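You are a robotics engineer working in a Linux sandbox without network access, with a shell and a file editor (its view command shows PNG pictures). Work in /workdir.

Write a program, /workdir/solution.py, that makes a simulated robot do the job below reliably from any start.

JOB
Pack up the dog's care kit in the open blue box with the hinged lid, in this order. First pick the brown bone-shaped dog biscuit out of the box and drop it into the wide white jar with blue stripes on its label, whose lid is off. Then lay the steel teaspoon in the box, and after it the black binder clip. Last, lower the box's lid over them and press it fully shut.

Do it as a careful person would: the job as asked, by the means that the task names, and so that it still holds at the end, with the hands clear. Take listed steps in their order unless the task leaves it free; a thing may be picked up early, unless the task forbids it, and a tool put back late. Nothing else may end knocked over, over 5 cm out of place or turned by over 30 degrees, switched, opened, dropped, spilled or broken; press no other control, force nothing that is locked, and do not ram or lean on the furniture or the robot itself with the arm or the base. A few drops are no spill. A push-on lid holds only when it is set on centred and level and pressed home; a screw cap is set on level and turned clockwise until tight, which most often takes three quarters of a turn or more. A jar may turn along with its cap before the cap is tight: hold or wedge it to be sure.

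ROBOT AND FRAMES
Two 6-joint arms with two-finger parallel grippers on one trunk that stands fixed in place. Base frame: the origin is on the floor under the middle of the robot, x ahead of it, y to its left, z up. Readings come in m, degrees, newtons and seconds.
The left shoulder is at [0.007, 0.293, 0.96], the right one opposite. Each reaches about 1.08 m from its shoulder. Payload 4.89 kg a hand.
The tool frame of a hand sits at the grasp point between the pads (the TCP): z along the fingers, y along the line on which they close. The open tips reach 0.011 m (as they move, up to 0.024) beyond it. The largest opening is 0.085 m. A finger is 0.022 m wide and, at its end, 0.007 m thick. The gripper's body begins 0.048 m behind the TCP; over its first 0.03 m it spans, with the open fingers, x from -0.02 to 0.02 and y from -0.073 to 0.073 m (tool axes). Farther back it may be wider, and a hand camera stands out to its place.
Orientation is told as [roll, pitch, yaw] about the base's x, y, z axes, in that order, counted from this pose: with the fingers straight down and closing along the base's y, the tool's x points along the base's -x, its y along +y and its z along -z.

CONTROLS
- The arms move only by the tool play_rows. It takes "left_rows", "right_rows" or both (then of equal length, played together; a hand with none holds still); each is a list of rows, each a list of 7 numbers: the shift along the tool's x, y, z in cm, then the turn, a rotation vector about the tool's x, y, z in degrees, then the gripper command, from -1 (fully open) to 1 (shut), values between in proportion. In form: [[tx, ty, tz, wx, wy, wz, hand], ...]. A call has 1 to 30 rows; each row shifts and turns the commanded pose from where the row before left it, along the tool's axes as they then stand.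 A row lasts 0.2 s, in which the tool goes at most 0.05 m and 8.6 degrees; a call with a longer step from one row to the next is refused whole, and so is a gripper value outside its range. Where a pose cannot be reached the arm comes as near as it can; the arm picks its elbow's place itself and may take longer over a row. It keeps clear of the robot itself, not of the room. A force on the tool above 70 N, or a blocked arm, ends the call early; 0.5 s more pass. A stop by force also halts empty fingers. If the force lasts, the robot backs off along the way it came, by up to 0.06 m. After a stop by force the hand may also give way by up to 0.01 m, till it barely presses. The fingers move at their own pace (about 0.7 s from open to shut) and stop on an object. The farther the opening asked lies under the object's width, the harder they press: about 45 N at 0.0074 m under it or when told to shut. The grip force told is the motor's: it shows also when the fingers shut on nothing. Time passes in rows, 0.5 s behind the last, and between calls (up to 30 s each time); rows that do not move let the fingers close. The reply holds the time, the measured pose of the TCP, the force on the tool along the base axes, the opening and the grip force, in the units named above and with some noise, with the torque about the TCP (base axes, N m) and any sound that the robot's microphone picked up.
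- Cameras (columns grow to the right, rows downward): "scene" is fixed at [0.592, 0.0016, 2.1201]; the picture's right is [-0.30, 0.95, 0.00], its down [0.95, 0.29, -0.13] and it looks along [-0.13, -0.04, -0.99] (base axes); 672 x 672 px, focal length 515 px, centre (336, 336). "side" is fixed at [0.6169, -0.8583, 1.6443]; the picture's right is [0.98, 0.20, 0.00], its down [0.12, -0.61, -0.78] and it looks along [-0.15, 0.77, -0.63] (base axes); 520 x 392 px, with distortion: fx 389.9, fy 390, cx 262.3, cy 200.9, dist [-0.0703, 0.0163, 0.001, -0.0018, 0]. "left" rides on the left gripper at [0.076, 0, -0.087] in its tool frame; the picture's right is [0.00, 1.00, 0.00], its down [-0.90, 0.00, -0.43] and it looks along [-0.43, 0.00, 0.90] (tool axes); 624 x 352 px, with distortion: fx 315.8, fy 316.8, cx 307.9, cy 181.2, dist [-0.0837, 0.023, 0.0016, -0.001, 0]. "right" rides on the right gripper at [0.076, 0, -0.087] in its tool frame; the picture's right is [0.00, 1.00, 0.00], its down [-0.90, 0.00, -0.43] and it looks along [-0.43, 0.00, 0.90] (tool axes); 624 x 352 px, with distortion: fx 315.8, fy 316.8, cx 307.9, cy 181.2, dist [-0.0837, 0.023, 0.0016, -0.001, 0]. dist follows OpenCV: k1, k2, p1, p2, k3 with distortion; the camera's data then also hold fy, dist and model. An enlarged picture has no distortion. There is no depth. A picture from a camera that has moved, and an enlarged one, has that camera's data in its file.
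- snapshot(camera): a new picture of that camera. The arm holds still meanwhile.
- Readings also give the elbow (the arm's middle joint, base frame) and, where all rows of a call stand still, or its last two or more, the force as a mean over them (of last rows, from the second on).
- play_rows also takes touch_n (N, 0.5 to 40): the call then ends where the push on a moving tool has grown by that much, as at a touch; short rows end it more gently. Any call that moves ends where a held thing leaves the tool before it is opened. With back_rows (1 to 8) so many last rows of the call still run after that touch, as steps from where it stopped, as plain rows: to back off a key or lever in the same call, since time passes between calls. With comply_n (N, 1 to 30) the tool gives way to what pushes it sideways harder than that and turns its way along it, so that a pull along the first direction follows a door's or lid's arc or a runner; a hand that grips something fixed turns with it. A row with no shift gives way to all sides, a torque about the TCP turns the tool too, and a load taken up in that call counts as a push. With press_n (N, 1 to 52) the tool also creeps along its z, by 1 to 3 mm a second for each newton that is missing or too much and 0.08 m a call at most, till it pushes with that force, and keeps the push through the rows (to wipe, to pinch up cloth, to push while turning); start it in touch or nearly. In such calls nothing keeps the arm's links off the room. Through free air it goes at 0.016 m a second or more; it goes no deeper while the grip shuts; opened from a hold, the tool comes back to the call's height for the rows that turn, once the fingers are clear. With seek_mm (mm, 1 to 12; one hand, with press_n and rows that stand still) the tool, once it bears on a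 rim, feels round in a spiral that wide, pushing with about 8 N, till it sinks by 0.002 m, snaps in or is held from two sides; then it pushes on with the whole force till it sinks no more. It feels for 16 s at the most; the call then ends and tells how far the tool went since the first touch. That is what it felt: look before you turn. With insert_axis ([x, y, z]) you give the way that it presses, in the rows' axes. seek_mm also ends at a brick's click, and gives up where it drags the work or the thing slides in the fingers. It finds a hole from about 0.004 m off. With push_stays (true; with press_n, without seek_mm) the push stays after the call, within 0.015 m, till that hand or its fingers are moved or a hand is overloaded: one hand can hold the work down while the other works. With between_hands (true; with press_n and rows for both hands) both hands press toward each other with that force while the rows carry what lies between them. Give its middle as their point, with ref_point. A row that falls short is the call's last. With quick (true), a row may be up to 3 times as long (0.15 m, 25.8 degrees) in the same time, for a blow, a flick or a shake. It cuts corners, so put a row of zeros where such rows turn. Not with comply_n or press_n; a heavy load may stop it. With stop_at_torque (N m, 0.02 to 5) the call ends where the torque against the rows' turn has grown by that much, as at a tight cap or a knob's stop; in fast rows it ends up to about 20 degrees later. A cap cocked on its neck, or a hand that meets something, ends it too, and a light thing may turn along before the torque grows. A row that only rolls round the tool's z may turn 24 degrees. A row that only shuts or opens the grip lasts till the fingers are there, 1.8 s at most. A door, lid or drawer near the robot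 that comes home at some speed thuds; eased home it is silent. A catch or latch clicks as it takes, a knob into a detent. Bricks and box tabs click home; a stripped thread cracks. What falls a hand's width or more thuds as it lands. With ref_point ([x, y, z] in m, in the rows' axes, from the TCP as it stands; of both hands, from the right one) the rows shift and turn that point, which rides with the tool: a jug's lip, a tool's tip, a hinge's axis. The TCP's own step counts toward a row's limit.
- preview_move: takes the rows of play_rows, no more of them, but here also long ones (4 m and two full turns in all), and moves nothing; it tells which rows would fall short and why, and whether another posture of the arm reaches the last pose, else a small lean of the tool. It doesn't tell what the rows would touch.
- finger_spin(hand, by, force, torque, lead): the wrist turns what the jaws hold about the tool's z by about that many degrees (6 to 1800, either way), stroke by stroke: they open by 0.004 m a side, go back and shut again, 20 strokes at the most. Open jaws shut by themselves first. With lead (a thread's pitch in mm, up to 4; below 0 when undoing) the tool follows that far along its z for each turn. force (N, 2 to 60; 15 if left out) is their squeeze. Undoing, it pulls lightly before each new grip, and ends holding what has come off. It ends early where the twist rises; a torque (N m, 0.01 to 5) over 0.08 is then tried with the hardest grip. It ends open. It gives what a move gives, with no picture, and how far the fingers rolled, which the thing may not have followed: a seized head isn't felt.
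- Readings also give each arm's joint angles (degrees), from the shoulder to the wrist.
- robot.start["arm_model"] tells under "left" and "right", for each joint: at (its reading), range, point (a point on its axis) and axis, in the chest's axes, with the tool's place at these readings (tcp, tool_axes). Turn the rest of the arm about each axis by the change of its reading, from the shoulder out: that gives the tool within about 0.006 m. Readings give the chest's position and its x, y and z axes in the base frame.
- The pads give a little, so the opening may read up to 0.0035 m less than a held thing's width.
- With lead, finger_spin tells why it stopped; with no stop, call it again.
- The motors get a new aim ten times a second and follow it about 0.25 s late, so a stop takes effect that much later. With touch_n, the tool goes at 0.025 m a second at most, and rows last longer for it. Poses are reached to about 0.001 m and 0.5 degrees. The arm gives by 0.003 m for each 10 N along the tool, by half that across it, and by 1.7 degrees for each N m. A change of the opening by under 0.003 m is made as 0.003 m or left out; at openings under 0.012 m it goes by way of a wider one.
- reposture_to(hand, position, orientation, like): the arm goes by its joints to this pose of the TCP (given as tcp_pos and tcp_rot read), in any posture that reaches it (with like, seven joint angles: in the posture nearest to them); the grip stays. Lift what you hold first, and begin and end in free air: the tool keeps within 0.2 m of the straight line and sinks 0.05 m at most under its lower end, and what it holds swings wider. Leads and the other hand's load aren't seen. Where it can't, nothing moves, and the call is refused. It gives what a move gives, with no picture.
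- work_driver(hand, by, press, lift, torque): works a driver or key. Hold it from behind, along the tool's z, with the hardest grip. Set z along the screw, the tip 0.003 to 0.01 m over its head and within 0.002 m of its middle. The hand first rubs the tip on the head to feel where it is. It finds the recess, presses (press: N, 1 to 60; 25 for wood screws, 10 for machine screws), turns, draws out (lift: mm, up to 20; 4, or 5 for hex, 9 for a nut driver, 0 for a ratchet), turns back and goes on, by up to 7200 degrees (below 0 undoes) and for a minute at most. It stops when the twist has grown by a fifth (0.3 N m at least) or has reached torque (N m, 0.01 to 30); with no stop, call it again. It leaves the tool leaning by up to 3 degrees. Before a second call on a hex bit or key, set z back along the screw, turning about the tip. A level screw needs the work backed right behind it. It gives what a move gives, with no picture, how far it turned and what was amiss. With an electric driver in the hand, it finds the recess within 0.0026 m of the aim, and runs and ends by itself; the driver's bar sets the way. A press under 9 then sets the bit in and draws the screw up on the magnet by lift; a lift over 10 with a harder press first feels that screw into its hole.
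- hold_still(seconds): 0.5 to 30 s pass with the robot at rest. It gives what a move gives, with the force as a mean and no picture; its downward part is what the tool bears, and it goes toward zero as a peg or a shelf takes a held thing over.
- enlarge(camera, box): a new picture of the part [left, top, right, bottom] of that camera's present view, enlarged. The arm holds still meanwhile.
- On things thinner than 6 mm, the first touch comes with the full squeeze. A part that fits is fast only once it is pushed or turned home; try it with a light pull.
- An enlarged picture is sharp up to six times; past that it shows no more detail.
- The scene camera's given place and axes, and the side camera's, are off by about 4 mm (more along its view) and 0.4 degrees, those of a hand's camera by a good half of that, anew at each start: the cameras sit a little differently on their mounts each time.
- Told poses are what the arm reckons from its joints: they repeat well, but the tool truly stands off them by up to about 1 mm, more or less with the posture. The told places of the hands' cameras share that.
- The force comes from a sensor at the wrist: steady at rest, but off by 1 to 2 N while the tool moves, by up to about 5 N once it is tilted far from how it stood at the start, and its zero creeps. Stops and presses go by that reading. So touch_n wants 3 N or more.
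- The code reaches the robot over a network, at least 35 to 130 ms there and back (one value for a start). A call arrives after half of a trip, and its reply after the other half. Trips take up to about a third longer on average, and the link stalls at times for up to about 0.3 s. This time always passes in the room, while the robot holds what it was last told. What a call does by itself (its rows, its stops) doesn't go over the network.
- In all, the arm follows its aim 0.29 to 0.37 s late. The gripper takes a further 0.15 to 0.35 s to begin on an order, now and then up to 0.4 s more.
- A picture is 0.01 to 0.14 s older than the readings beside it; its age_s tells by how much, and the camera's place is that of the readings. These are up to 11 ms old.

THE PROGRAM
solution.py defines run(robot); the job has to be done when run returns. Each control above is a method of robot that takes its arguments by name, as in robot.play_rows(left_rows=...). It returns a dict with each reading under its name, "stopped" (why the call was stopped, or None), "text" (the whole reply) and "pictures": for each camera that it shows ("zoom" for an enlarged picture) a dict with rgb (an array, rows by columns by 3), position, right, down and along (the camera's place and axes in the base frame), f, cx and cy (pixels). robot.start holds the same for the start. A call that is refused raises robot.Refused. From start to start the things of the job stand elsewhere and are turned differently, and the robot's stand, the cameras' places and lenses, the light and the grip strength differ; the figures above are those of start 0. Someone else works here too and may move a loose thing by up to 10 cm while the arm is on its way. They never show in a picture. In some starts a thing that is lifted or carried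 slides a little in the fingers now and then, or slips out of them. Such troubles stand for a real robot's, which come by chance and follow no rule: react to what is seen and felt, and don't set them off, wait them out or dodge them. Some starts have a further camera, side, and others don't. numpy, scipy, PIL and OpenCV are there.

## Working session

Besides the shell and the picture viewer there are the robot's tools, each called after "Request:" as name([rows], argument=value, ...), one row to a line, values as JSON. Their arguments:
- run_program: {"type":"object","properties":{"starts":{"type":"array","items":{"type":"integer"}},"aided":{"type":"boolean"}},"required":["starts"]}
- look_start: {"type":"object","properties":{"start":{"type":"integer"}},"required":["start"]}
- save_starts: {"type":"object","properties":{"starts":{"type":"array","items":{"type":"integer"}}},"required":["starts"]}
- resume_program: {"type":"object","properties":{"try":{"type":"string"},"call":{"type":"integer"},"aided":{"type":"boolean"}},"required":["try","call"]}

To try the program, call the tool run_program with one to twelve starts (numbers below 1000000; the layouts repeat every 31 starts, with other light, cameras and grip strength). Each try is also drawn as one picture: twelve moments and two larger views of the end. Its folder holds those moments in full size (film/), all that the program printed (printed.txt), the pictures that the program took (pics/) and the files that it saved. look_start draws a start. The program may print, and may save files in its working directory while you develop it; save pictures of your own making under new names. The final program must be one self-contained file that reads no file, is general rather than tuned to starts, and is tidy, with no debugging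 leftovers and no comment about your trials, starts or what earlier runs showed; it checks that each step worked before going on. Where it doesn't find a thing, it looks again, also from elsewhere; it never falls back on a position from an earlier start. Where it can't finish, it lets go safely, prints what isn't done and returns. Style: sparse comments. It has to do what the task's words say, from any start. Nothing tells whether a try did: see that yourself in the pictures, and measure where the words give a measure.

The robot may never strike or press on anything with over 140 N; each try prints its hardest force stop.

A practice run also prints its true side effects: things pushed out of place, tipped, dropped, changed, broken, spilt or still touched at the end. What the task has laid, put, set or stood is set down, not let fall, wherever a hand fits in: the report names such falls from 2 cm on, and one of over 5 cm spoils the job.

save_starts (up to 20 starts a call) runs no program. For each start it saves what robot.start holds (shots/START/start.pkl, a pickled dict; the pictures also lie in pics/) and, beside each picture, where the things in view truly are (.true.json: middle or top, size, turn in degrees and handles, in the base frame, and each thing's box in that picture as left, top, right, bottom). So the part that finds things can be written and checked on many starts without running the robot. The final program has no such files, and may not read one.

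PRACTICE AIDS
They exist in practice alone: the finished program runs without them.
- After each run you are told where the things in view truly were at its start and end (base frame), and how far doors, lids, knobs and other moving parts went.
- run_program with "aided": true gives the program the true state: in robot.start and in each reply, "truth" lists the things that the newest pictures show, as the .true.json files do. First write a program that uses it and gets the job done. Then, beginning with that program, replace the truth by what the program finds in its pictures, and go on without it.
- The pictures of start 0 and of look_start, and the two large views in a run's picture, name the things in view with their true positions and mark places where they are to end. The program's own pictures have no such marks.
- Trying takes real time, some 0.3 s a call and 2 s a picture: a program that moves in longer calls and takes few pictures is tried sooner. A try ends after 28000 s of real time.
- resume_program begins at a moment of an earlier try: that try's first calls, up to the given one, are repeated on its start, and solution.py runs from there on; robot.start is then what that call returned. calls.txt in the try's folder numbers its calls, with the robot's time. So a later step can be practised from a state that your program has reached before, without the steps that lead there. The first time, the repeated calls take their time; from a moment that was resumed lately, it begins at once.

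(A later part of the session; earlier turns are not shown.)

Request:
run_program(starts=[123,124,125,126,127,128,129,130,274,501,777,4242], aided=false)

```text
start 123: the program ran to its end; ended at 236 s after 125 calls; force stops 0; side effects: none; picture: runs/042_start123/film.png
truly, at the start (base frame, m): dog biscuit middle [0.62, 0.01, 0.925], turned 0.0 degrees; chew jar middle [0.642, -0.345, 0.966], turned -122.0 degrees; teaspoon middle [0.649, 0.189, 0.922], turned -47.0 degrees; lunch box top [0.62, 0.01, 0.919], turned -90.0 degrees; bag clip middle [0.564, 0.561, 0.923], turned -144.0 degrees; lunch box lid middle [0.732, 0.01, 1.025], turned to 105.0 degrees (shut 0.0, open 105.0)
truly, at the end (base frame, m): dog biscuit middle [0.641, -0.349, 0.925], turned 32.0 degrees; chew jar middle [0.642, -0.345, 0.966], turned -122.0 degrees; teaspoon middle [0.604, 0.011, 0.926], turned -90.0 degrees; lunch box top [0.62, 0.01, 0.919], turned -90.0 degrees; bag clip middle [0.64, 0.049, 0.927], turned 180.0 degrees; lunch box lid middle [0.617, 0.01, 0.982], turned to -0.0 degrees (shut 0.0, open 105.0)
truly, parts that move: lunch box lid turns from 0 (shut) to 105 (open) degrees: 105 at the start, -0 to 105 on the way, -0 at the end; pill drawer slides from 0 (shut) to 410 (open) mm: 0 at the start, 0 to 0 on the way, 0 at the end; battery drawer slides from 0 (shut) to 410 (open) mm: 0 at the start, 0 to 0 on the way, 0 at the end
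Done: the biscuit is in the jar, the spoon and the clip are in the box, and its lid is shut.

start 124: the program ran to its end; ended at 231 s after 128 calls; force stops 0; side effects: none; picture: runs/042_start124/film.png
truly, at the start (base frame, m): dog biscuit middle [0.62, -0.04, 0.925], turned 0.0 degrees; chew jar middle [0.579, -0.431, 0.966], turned -141.0 degrees; teaspoon middle [0.525, 0.165, 0.922], turned -32.0 degrees; lunch box top [0.62, -0.04, 0.919], turned -90.0 degrees; bag clip middle [0.604, 0.44, 0.923], turned 136.0 degrees; lunch box lid middle [0.732, -0.04, 1.025], turned to 105.0 degrees (shut 0.0, open 105.0); lunch box middle [0.62, -0.04, 0.936], turned -90.0 degrees
truly, at the end (base frame, m): dog biscuit middle [0.575, -0.436, 0.925], turned 0.0 degrees; chew jar middle [0.579, -0.431, 0.966], turned -141.0 degrees; teaspoon middle [0.606, -0.044, 0.926], turned -87.0 degrees; lunch box top [0.62, -0.04, 0.919], turned -90.0 degrees; bag clip middle [0.642, -0.042, 0.927], turned 179.0 degrees; lunch box lid middle [0.617, -0.04, 0.982], turned to -0.0 degrees (shut 0.0, open 105.0)
truly, parts that move: lunch box lid turns from 0 (shut) to 105 (open) degrees: 105 at the start, -0 to 105 on the way, -0 at the end; pill drawer slides from 0 (shut) to 410 (open) mm: 0 at the start, 0 to 0 on the way, 0 at the end; turntable tray turns from 0 (shut) to 360 (open) degrees: 0 at the start, 0 to 0 on the way, 0 at the end; battery drawer slides from 0 (shut) to 410 (open) mm: 0 at the start, 0 to 0 on the way, 0 at the end
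Done: the biscuit is in the jar, the spoon and the clip are in the box, and its lid is shut.

start 125: the program ran to its end; ended at 237 s after 124 calls; force stops 0; side effects: none; picture: runs/042_start125/film.png
truly, at the start (base frame, m): dog biscuit middle [0.57, -0.09, 0.925], turned 0.0 degrees; chew jar middle [0.481, -0.339, 0.966], turned -118.0 degrees; teaspoon middle [0.652, 0.11, 0.922], turned -81.0 degrees; lunch box top [0.57, -0.09, 0.919], turned -90.0 degrees; bag clip middle [0.586, 0.261, 0.923], turned 81.0 degrees; lunch box lid middle [0.682, -0.09, 1.025], turned to 105.0 degrees (shut 0.0, open 105.0); lunch box middle [0.57, -0.09, 0.936], turned -90.0 degrees; flea tabs box middle [0.861, -0.194, 0.986], turned -7.0 degrees; powder tub middle [0.8, -0.46, 0.973], turned -30.0 degrees
truly, at the end (base frame, m): dog biscuit middle [0.481, -0.339, 0.925], turned 0.0 degrees; chew jar middle [0.481, -0.339, 0.966], turned -118.0 degrees; teaspoon middle [0.552, -0.087, 0.926], turned -90.0 degrees; lunch box top [0.571, -0.09, 0.919], turned -90.0 degrees; bag clip middle [0.59, -0.085, 0.927], turned 0.0 degrees; lunch box lid middle [0.568, -0.09, 0.982], turned to -0.0 degrees (shut 0.0, open 105.0); treat pouch middle [0.585, 0.58, 1.005], turned -40.0 degrees; lid middle [0.7, 0.51, 1.014], turned 60.0 degrees; supplement bottle middle [0.725, 0.39, 0.965], turned -10.0 degrees; pill vial middle [0.7, 0.51, 0.966], turned 60.0 degrees
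truly, parts that move: lunch box lid turns from 0 (shut) to 105 (open) degrees: 105 at the start, -0 to 105 on the way, -0 at the end; pill drawer slides from 0 (shut) to 410 (open) mm: 0 at the start, 0 to 0 on the way, 0 at the end; turntable tray turns from 0 (shut) to 360 (open) degrees: 0 at the start, 0 to 0 on the way, 0 at the end
Done: the biscuit is in the jar, the spoon and the clip are in the box, and its lid is shut.

start 126: the program ran to its end; ended at 244 s after 129 calls; force stops 0; side effects: none; picture: runs/042_start126/film.png
truly, at the start (base frame, m): dog biscuit middle [0.62, -0.04, 0.925], turned 0.0 degrees; chew jar middle [0.627, -0.244, 0.966], turned -101.0 degrees; teaspoon middle [0.682, 0.179, 0.922], turned 168.0 degrees; lunch box top [0.62, -0.04, 0.919], turned -90.0 degrees; bag clip middle [0.509, 0.371, 0.923], turned 128.0 degrees; lunch box lid middle [0.732, -0.04, 1.025], turned to 105.0 degrees (shut 0.0, open 105.0)
truly, at the end (base frame, m): dog biscuit middle [0.623, -0.252, 0.925], turned -8.0 degrees; chew jar middle [0.627, -0.244, 0.966], turned -101.0 degrees; teaspoon middle [0.601, -0.042, 0.926], turned 91.0 degrees; lunch box top [0.621, -0.04, 0.919], turned -90.0 degrees; bag clip middle [0.639, -0.039, 0.927], turned 1.0 degrees; lunch box lid middle [0.618, -0.04, 0.982], turned to -0.0 degrees (shut 0.0, open 105.0)
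truly, parts that move: lunch box lid turns from 0 (shut) to 105 (open) degrees: 105 at the start, -0 to 105 on the way, -0 at the end; pill drawer slides from 0 (shut) to 410 (open) mm: 0 at the start, 0 to 0 on the way, 0 at the end; turntable tray turns from 0 (shut) to 360 (open) degrees: 0 at the start, 0 to 0 on the way, 0 at the end; battery drawer slides from 0 (shut) to 410 (open) mm: 0 at the start, 0 to 0 on the way, 0 at the end
Done: the biscuit is in the jar, the spoon and the clip are in the box, and its lid is shut.

start 127: the program ran to its end; ended at 260 s after 143 calls; force stops 0; side effects: none; picture: runs/042_start127/film.png
truly, at the start (base frame, m): dog biscuit middle [0.62, 0.01, 0.925], turned 0.0 degrees; chew jar middle [0.654, -0.277, 0.966], turned -115.0 degrees; teaspoon middle [0.59, 0.192, 0.922], turned 41.0 degrees; lunch box top [0.62, 0.01, 0.919], turned -90.0 degrees; bag clip middle [0.654, 0.308, 0.923], turned -20.0 degrees; lunch box lid middle [0.732, 0.01, 1.025], turned to 105.0 degrees (shut 0.0, open 105.0); lunch box middle [0.62, 0.01, 0.936], turned -90.0 degrees
truly, at the end (base frame, m): dog biscuit middle [0.655, -0.276, 0.925], turned -6.0 degrees; chew jar middle [0.654, -0.277, 0.966], turned -115.0 degrees; teaspoon middle [0.604, 0.013, 0.926], turned 89.0 degrees; lunch box top [0.62, 0.01, 0.919], turned -90.0 degrees; bag clip middle [0.647, -0.009, 0.927], turned -91.0 degrees; lunch box lid middle [0.618, 0.01, 0.982], turned to -0.0 degrees (shut 0.0, open 105.0)
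truly, parts that move: lunch box lid turns from 0 (shut) to 105 (open) degrees: 105 at the start, -0 to 105 on the way, -0 at the end; pill drawer slides from 0 (shut) to 410 (open) mm: 0 at the start, 0 to 0 on the way, 0 at the end; turntable tray turns from 0 (shut) to 360 (open) degrees: 0 at the start, 0 to 0 on the way, 0 at the end
Done: the biscuit is in the jar, the spoon and the clip are in the box, and its lid is shut.

start 128: the program ran to its end; ended at 432 s after 240 calls; force stops 0; side effects: none; picture: runs/042_start128/film.png
truly, at the start (base frame, m): dog biscuit middle [0.62, -0.04, 0.925], turned 0.0 degrees; chew jar middle [0.677, -0.393, 0.966], turned -85.0 degrees; teaspoon middle [0.552, 0.219, 0.922], turned 56.0 degrees; lunch box top [0.62, -0.04, 0.919], turned -90.0 degrees; bag clip middle [0.685, 0.415, 0.923], turned -60.0 degrees; lunch box lid middle [0.732, -0.04, 1.025], turned to 105.0 degrees (shut 0.0, open 105.0)
truly, at the end (base frame, m): dog biscuit middle [0.675, -0.393, 0.925], turned 2.0 degrees; chew jar middle [0.677, -0.393, 0.966], turned -85.0 degrees; teaspoon middle [0.601, -0.04, 0.926], turned 88.0 degrees; lunch box top [0.62, -0.04, 0.919], turned -90.0 degrees; bag clip middle [0.646, -0.059, 0.927], turned -90.0 degrees; lunch box lid middle [0.617, -0.04, 0.982], turned to -0.0 degrees (shut 0.0, open 105.0)
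truly, parts that move: lunch box lid turns from 0 (shut) to 105 (open) degrees: 105 at the start, -0 to 105 on the way, -0 at the end; pill drawer slides from 0 (shut) to 410 (open) mm: 0 at the start, 0 to 0 on the way, 0 at the end; turntable tray turns from 0 (shut) to 360 (open) degrees: 0 at the start, 0 to 0 on the way, 0 at the end; battery drawer slides from 0 (shut) to 410 (open) mm: 0 at the start, 0 to 0 on the way, 0 at the end
Trouble: the biscuit was not seen lying still and free.
Trouble: the clip slipped out of the fingers.
Trouble: the clip slipped out of the fingers.
Done: the biscuit is in the jar, the spoon and the clip are in the box, and its lid is shut.

start 129: the program ran to its end; ended at 252 s after 131 calls; force stops 0; side effects: none; picture: runs/042_start129/film.png
truly, at the start (base frame, m): dog biscuit middle [0.57, 0.01, 0.925], turned 0.0 degrees; chew jar middle [0.623, -0.319, 0.966], turned -115.0 degrees; teaspoon middle [0.652, 0.191, 0.922], turned -38.0 degrees; lunch box top [0.57, 0.01, 0.919], turned -90.0 degrees; bag clip middle [0.599, 0.324, 0.923], turned 56.0 degrees; lunch box lid middle [0.682, 0.01, 1.025], turned to 105.0 degrees (shut 0.0, open 105.0); lunch box middle [0.57, 0.01, 0.936], turned -90.0 degrees
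truly, at the end (base frame, m): dog biscuit middle [0.621, -0.318, 0.925], turned 30.0 degrees; chew jar middle [0.623, -0.319, 0.966], turned -115.0 degrees; teaspoon middle [0.548, 0.014, 0.926], turned -91.0 degrees; lunch box top [0.571, 0.01, 0.919], turned -90.0 degrees; bag clip middle [0.586, 0.015, 0.927], turned 1.0 degrees; lunch box lid middle [0.568, 0.01, 0.982], turned to -0.0 degrees (shut 0.0, open 105.0); supplement bottle middle [0.74, 0.35, 0.957], turned -20.0 degrees
truly, parts that move: lunch box lid turns from 0 (shut) to 105 (open) degrees: 105 at the start, -0 to 105 on the way, -0 at the end; pill drawer slides from 0 (shut) to 410 (open) mm: 0 at the start, 0 to 0 on the way, 0 at the end; turntable tray turns from 0 (shut) to 360 (open) degrees: 0 at the start, 0 to 0 on the way, 0 at the end
Done: the biscuit is in the jar, the spoon and the clip are in the box, and its lid is shut.

start 130: the program ran to its end; ended at 279 s after 153 calls; force stops 0; side effects: none; picture: runs/042_start130/film.png
truly, at the start (base frame, m): dog biscuit middle [0.62, -0.04, 0.925], turned 0.0 degrees; chew jar middle [0.717, -0.256, 0.966], turned -96.0 degrees; teaspoon middle [0.525, 0.218, 0.922], turned -16.0 degrees; lunch box top [0.62, -0.04, 0.919], turned -90.0 degrees; bag clip middle [0.788, 0.167, 0.923], turned -42.0 degrees; lunch box lid middle [0.732, -0.04, 1.025], turned to 105.0 degrees (shut 0.0, open 105.0); lunch box middle [0.62, -0.04, 0.936], turned -90.0 degrees
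truly, at the end (base frame, m): dog biscuit middle [0.715, -0.259, 0.925], turned -2.0 degrees; chew jar middle [0.717, -0.256, 0.966], turned -97.0 degrees; teaspoon middle [0.6, -0.036, 0.926], turned -91.0 degrees; lunch box top [0.621, -0.04, 0.919], turned -90.0 degrees; bag clip middle [0.64, -0.02, 0.927], turned -90.0 degrees; lunch box lid middle [0.618, -0.04, 0.982], turned to -0.0 degrees (shut 0.0, open 105.0)
truly, parts that move: lunch box lid turns from 0 (shut) to 105 (open) degrees: 105 at the start, -0 to 105 on the way, -0 at the end; pill drawer slides from 0 (shut) to 410 (open) mm: 0 at the start, 0 to 0 on the way, 0 at the end; turntable tray turns from 0 (shut) to 360 (open) degrees: 0 at the start, 0 to 0 on the way, 0 at the end
Trouble: the clip slipped out of the fingers.
Done: the biscuit is in the jar, the spoon and the clip are in the box, and its lid is shut.

start 274: the program ran to its end; ended at 276 s after 154 calls; force stops 0; side effects: none; picture: runs/042_start274/film.png
truly, at the start (base frame, m): dog biscuit middle [0.57, -0.09, 0.925], turned 0.0 degrees; chew jar middle [0.506, -0.42, 0.966], turned -61.0 degrees; teaspoon middle [0.468, -0.065, 0.922], turned -85.0 degrees; lunch box top [0.57, -0.09, 0.919], turned -90.0 degrees; bag clip middle [0.491, 0.446, 0.923], turned -177.0 degrees; lunch box lid middle [0.682, -0.09, 1.025], turned to 105.0 degrees (shut 0.0, open 105.0); lunch box middle [0.57, -0.09, 0.936], turned -90.0 degrees
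truly, at the end (base frame, m): dog biscuit middle [0.503, -0.425, 0.925], turned 0.0 degrees; chew jar middle [0.506, -0.42, 0.966], turned -61.0 degrees; teaspoon middle [0.56, -0.089, 0.926], turned -91.0 degrees; lunch box top [0.57, -0.09, 0.919], turned -90.0 degrees; bag clip middle [0.597, -0.089, 0.927], turned 90.0 degrees; lunch box lid middle [0.568, -0.09, 0.982], turned to -0.0 degrees (shut 0.0, open 105.0); treat pouch middle [0.585, 0.58, 1.005], turned -40.0 degrees; lid middle [0.7, 0.51, 1.014], turned 60.0 degrees; supplement bottle middle [0.725, 0.39, 0.965], turned -10.0 degrees; pill vial middle [0.7, 0.51, 0.966], turned 60.0 degrees
truly, parts that move: lunch box lid turns from 0 (shut) to 105 (open) degrees: 105 at the start, -0 to 105 on the way, -0 at the end; pill drawer slides from 0 (shut) to 410 (open) mm: 0 at the start, 0 to 0 on the way, 0 at the end; battery drawer slides from 0 (shut) to 410 (open) mm: 0 at the start, 0 to 0 on the way, 0 at the end; turntable tray turns from 0 (shut) to 360 (open) degrees: 0 at the start, 0 to 0 on the way, 0 at the end
Trouble: the clip slipped out of the fingers.
Done: the biscuit is in the jar, the spoon and the clip are in the box, and its lid is shut.

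start 501: the program ran to its end; ended at 261 s after 143 calls; force stops 0; side effects: none; picture: runs/042_start501/film.png
truly, at the start (base frame, m): dog biscuit middle [0.57, 0.01, 0.925], turned 0.0 degrees; chew jar middle [0.623, -0.319, 0.966], turned -115.0 degrees; teaspoon middle [0.652, 0.191, 0.922], turned -38.0 degrees; lunch box top [0.57, 0.01, 0.919], turned -90.0 degrees; bag clip middle [0.599, 0.324, 0.923], turned 56.0 degrees; lunch box lid middle [0.682, 0.01, 1.025], turned to 105.0 degrees (shut 0.0, open 105.0); supplement bottle middle [0.74, 0.35, 0.957], turned -20.0 degrees; lunch box middle [0.57, 0.01, 0.936], turned -90.0 degrees; supplement bottle middle [0.725, 0.49, 0.965], turned -10.0 degrees
truly, at the end (base frame, m): dog biscuit middle [0.621, -0.325, 0.925], turned 29.0 degrees; chew jar middle [0.623, -0.319, 0.966], turned -115.0 degrees; teaspoon middle [0.551, 0.009, 0.926], turned -113.0 degrees; lunch box top [0.57, 0.01, 0.919], turned -90.0 degrees; bag clip middle [0.591, 0.01, 0.927], turned 0.0 degrees; lunch box lid middle [0.568, 0.01, 0.982], turned to -0.0 degrees (shut 0.0, open 105.0)
truly, parts that move: lunch box lid turns from 0 (shut) to 105 (open) degrees: 105 at the start, -0 to 105 on the way, -0 at the end; pill drawer slides from 0 (shut) to 410 (open) mm: 0 at the start, 0 to 0 on the way, 0 at the end; turntable tray turns from 0 (shut) to 360 (open) degrees: 0 at the start, 0 to 0 on the way, 0 at the end
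Trouble: the spoon slipped out of the fingers.
Done: the biscuit is in the jar, the spoon and the clip are in the box, and its lid is shut.

start 777: the program ran to its end; ended at 406 s after 232 calls; force stops 0; side effects: none; picture: runs/042_start777/film.png
truly, at the start (base frame, m): dog biscuit middle [0.62, -0.04, 0.925], turned 0.0 degrees; chew jar middle [0.627, -0.244, 0.966], turned -101.0 degrees; teaspoon middle [0.682, 0.179, 0.922], turned 168.0 degrees; lunch box top [0.62, -0.04, 0.919], turned -90.0 degrees; bag clip middle [0.509, 0.371, 0.923], turned 128.0 degrees; lunch box lid middle [0.732, -0.04, 1.025], turned to 105.0 degrees (shut 0.0, open 105.0); lunch box middle [0.62, -0.04, 0.936], turned -90.0 degrees
truly, at the end (base frame, m): dog biscuit middle [0.624, -0.248, 0.925], turned -3.0 degrees; chew jar middle [0.627, -0.244, 0.966], turned -101.0 degrees; teaspoon middle [0.601, -0.041, 0.926], turned 89.0 degrees; lunch box top [0.621, -0.04, 0.919], turned -90.0 degrees; bag clip middle [0.64, -0.042, 0.927], turned -180.0 degrees; lunch box lid middle [0.618, -0.04, 0.982], turned to -0.0 degrees (shut 0.0, open 105.0)
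truly, parts that move: lunch box lid turns from 0 (shut) to 105 (open) degrees: 105 at the start, -0 to 105 on the way, -0 at the end; pill drawer slides from 0 (shut) to 410 (open) mm: 0 at the start, 0 to 0 on the way, 0 at the end; battery drawer slides from 0 (shut) to 410 (open) mm: 0 at the start, 0 to 0 on the way, 0 at the end
Trouble: the biscuit slipped out of the fingers.
Trouble: the spoon slipped out of the fingers.
Trouble: the spoon slipped out of the fingers.
Trouble: the clip slipped out of the fingers.
Done: the biscuit is in the jar, the spoon and the clip are in the box, and its lid is shut.

start 4242: the program ran to its end; ended at 291 s after 159 calls; force stops 0; side effects: none; picture: runs/042_start4242/film.png
truly, at the start (base frame, m): dog biscuit middle [0.57, -0.09, 0.925], turned 0.0 degrees; chew jar middle [0.506, -0.42, 0.966], turned -61.0 degrees; teaspoon middle [0.468, -0.065, 0.922], turned -85.0 degrees; lunch box top [0.57, -0.09, 0.919], turned -90.0 degrees; bag clip middle [0.491, 0.446, 0.923], turned -177.0 degrees; lunch box lid middle [0.682, -0.09, 1.025], turned to 105.0 degrees (shut 0.0, open 105.0); lunch box middle [0.57, -0.09, 0.936], turned -90.0 degrees; supplement bottle middle [0.74, 0.25, 0.957], turned -20.0 degrees; flea tabs box middle [0.861, -0.194, 0.986], turned -7.0 degrees; powder tub middle [0.8, -0.46, 0.973], turned -30.0 degrees; supplement bottle middle [0.725, 0.39, 0.965], turned -10.0 degrees
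truly, at the end (base frame, m): dog biscuit middle [0.511, -0.423, 0.925], turned 0.0 degrees; chew jar middle [0.506, -0.42, 0.966], turned -61.0 degrees; teaspoon middle [0.538, -0.091, 0.926], turned 89.0 degrees; lunch box top [0.571, -0.09, 0.919], turned -90.0 degrees; bag clip middle [0.583, -0.09, 0.927], turned 89.0 degrees; lunch box lid middle [0.568, -0.09, 0.982], turned to -0.0 degrees (shut 0.0, open 105.0); treat pouch middle [0.585, 0.58, 1.005], turned -40.0 degrees; lid middle [0.7, 0.51, 1.014], turned 60.0 degrees; supplement bottle middle [0.725, 0.39, 0.965], turned -10.0 degrees; pill vial middle [0.7, 0.51, 0.966], turned 60.0 degrees
truly, parts that move: lunch box lid turns from 0 (shut) to 105 (open) degrees: 105 at the start, -0 to 105 on the way, -0 at the end; pill drawer slides from 0 (shut) to 410 (open) mm: 0 at the start, 0 to 0 on the way, 0 at the end; battery drawer slides from 0 (shut) to 410 (open) mm: 0 at the start, 0 to 0 on the way, 0 at the end; turntable tray turns from 0 (shut) to 360 (open) degrees: 0 at the start, 0 to 0 on the way, 0 at the end
Trouble: the biscuit slipped out of the fingers.
Done: the biscuit is in the jar, the spoon and the clip are in the box, and its lid is shut.
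```

```bash
cd /workdir/runs && python3 -c "
from PIL import Image, ImageDraw
import glob,os
fs=sorted(glob.glob('042_start128/pics/*_right.png'))[3:15]
W,H=400,226
m=Image.new('RGB',(W*3,H*4))
for i,f in enumerate(fs):
    im=Image.open(f).convert('RGB').resize((W,H)); ImageDraw.Draw(im).text((4,4),os.path.basename(f),fill=(255,255,0)); m.paste(im,((i%3)*W,(i//3)*H))
m.save('/tmp/m.png')"; cmp 042_start128/solution.py ../solution.py && echo same
```

```text
same
```

View /tmp/m.png

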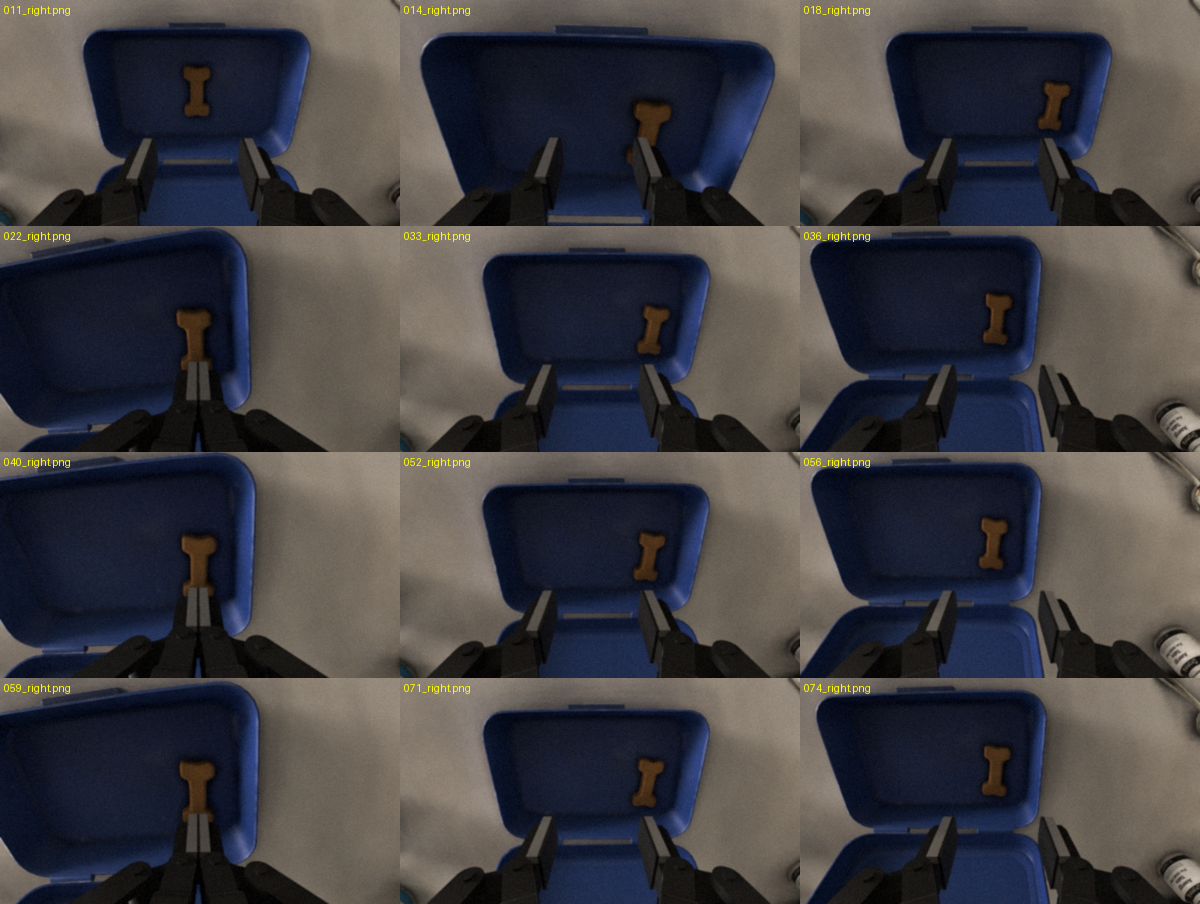

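View /workdir/runs/042_start777/film.png

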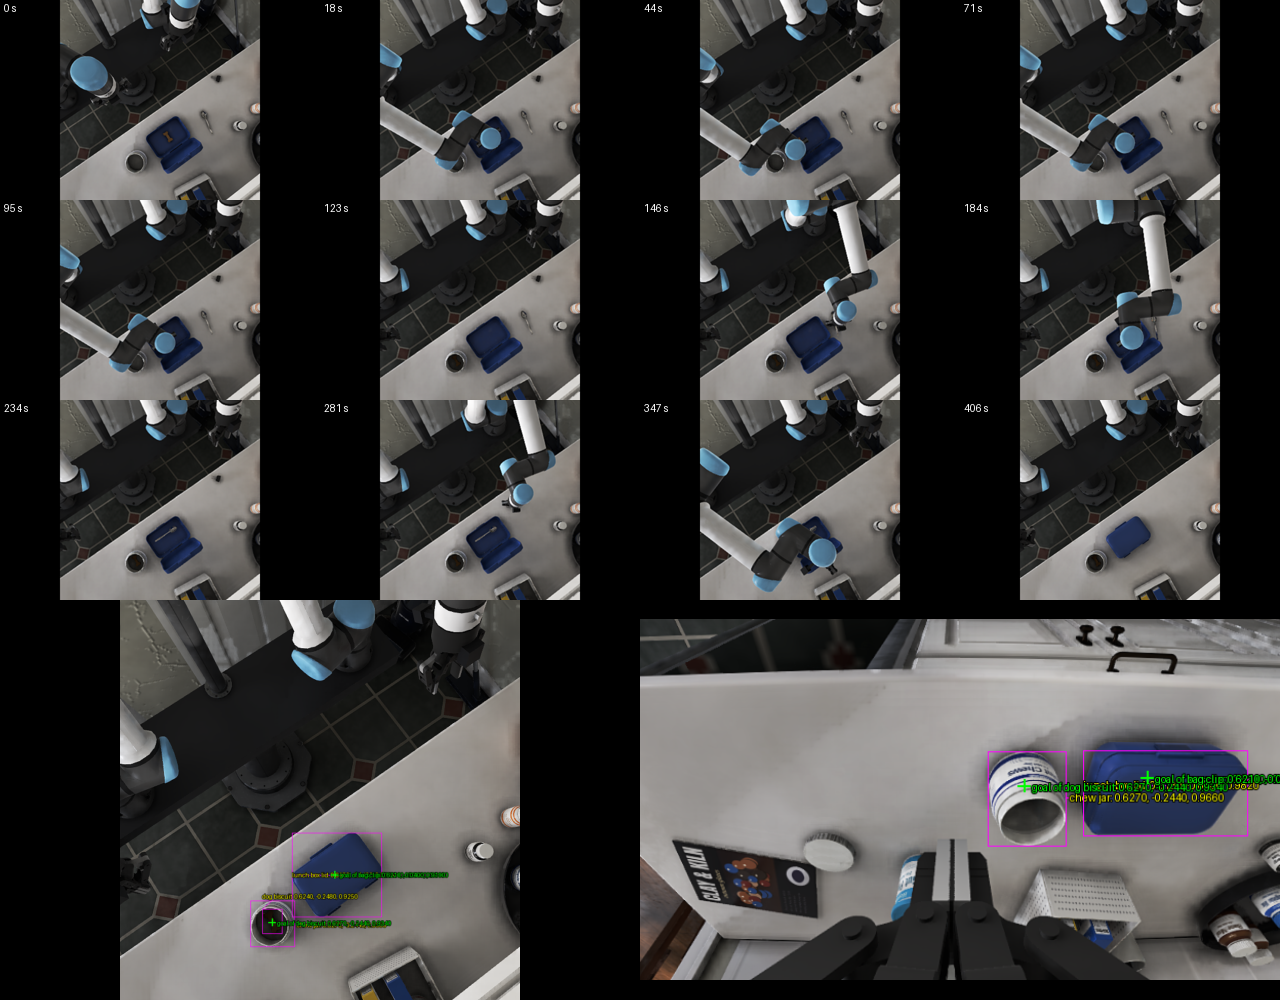

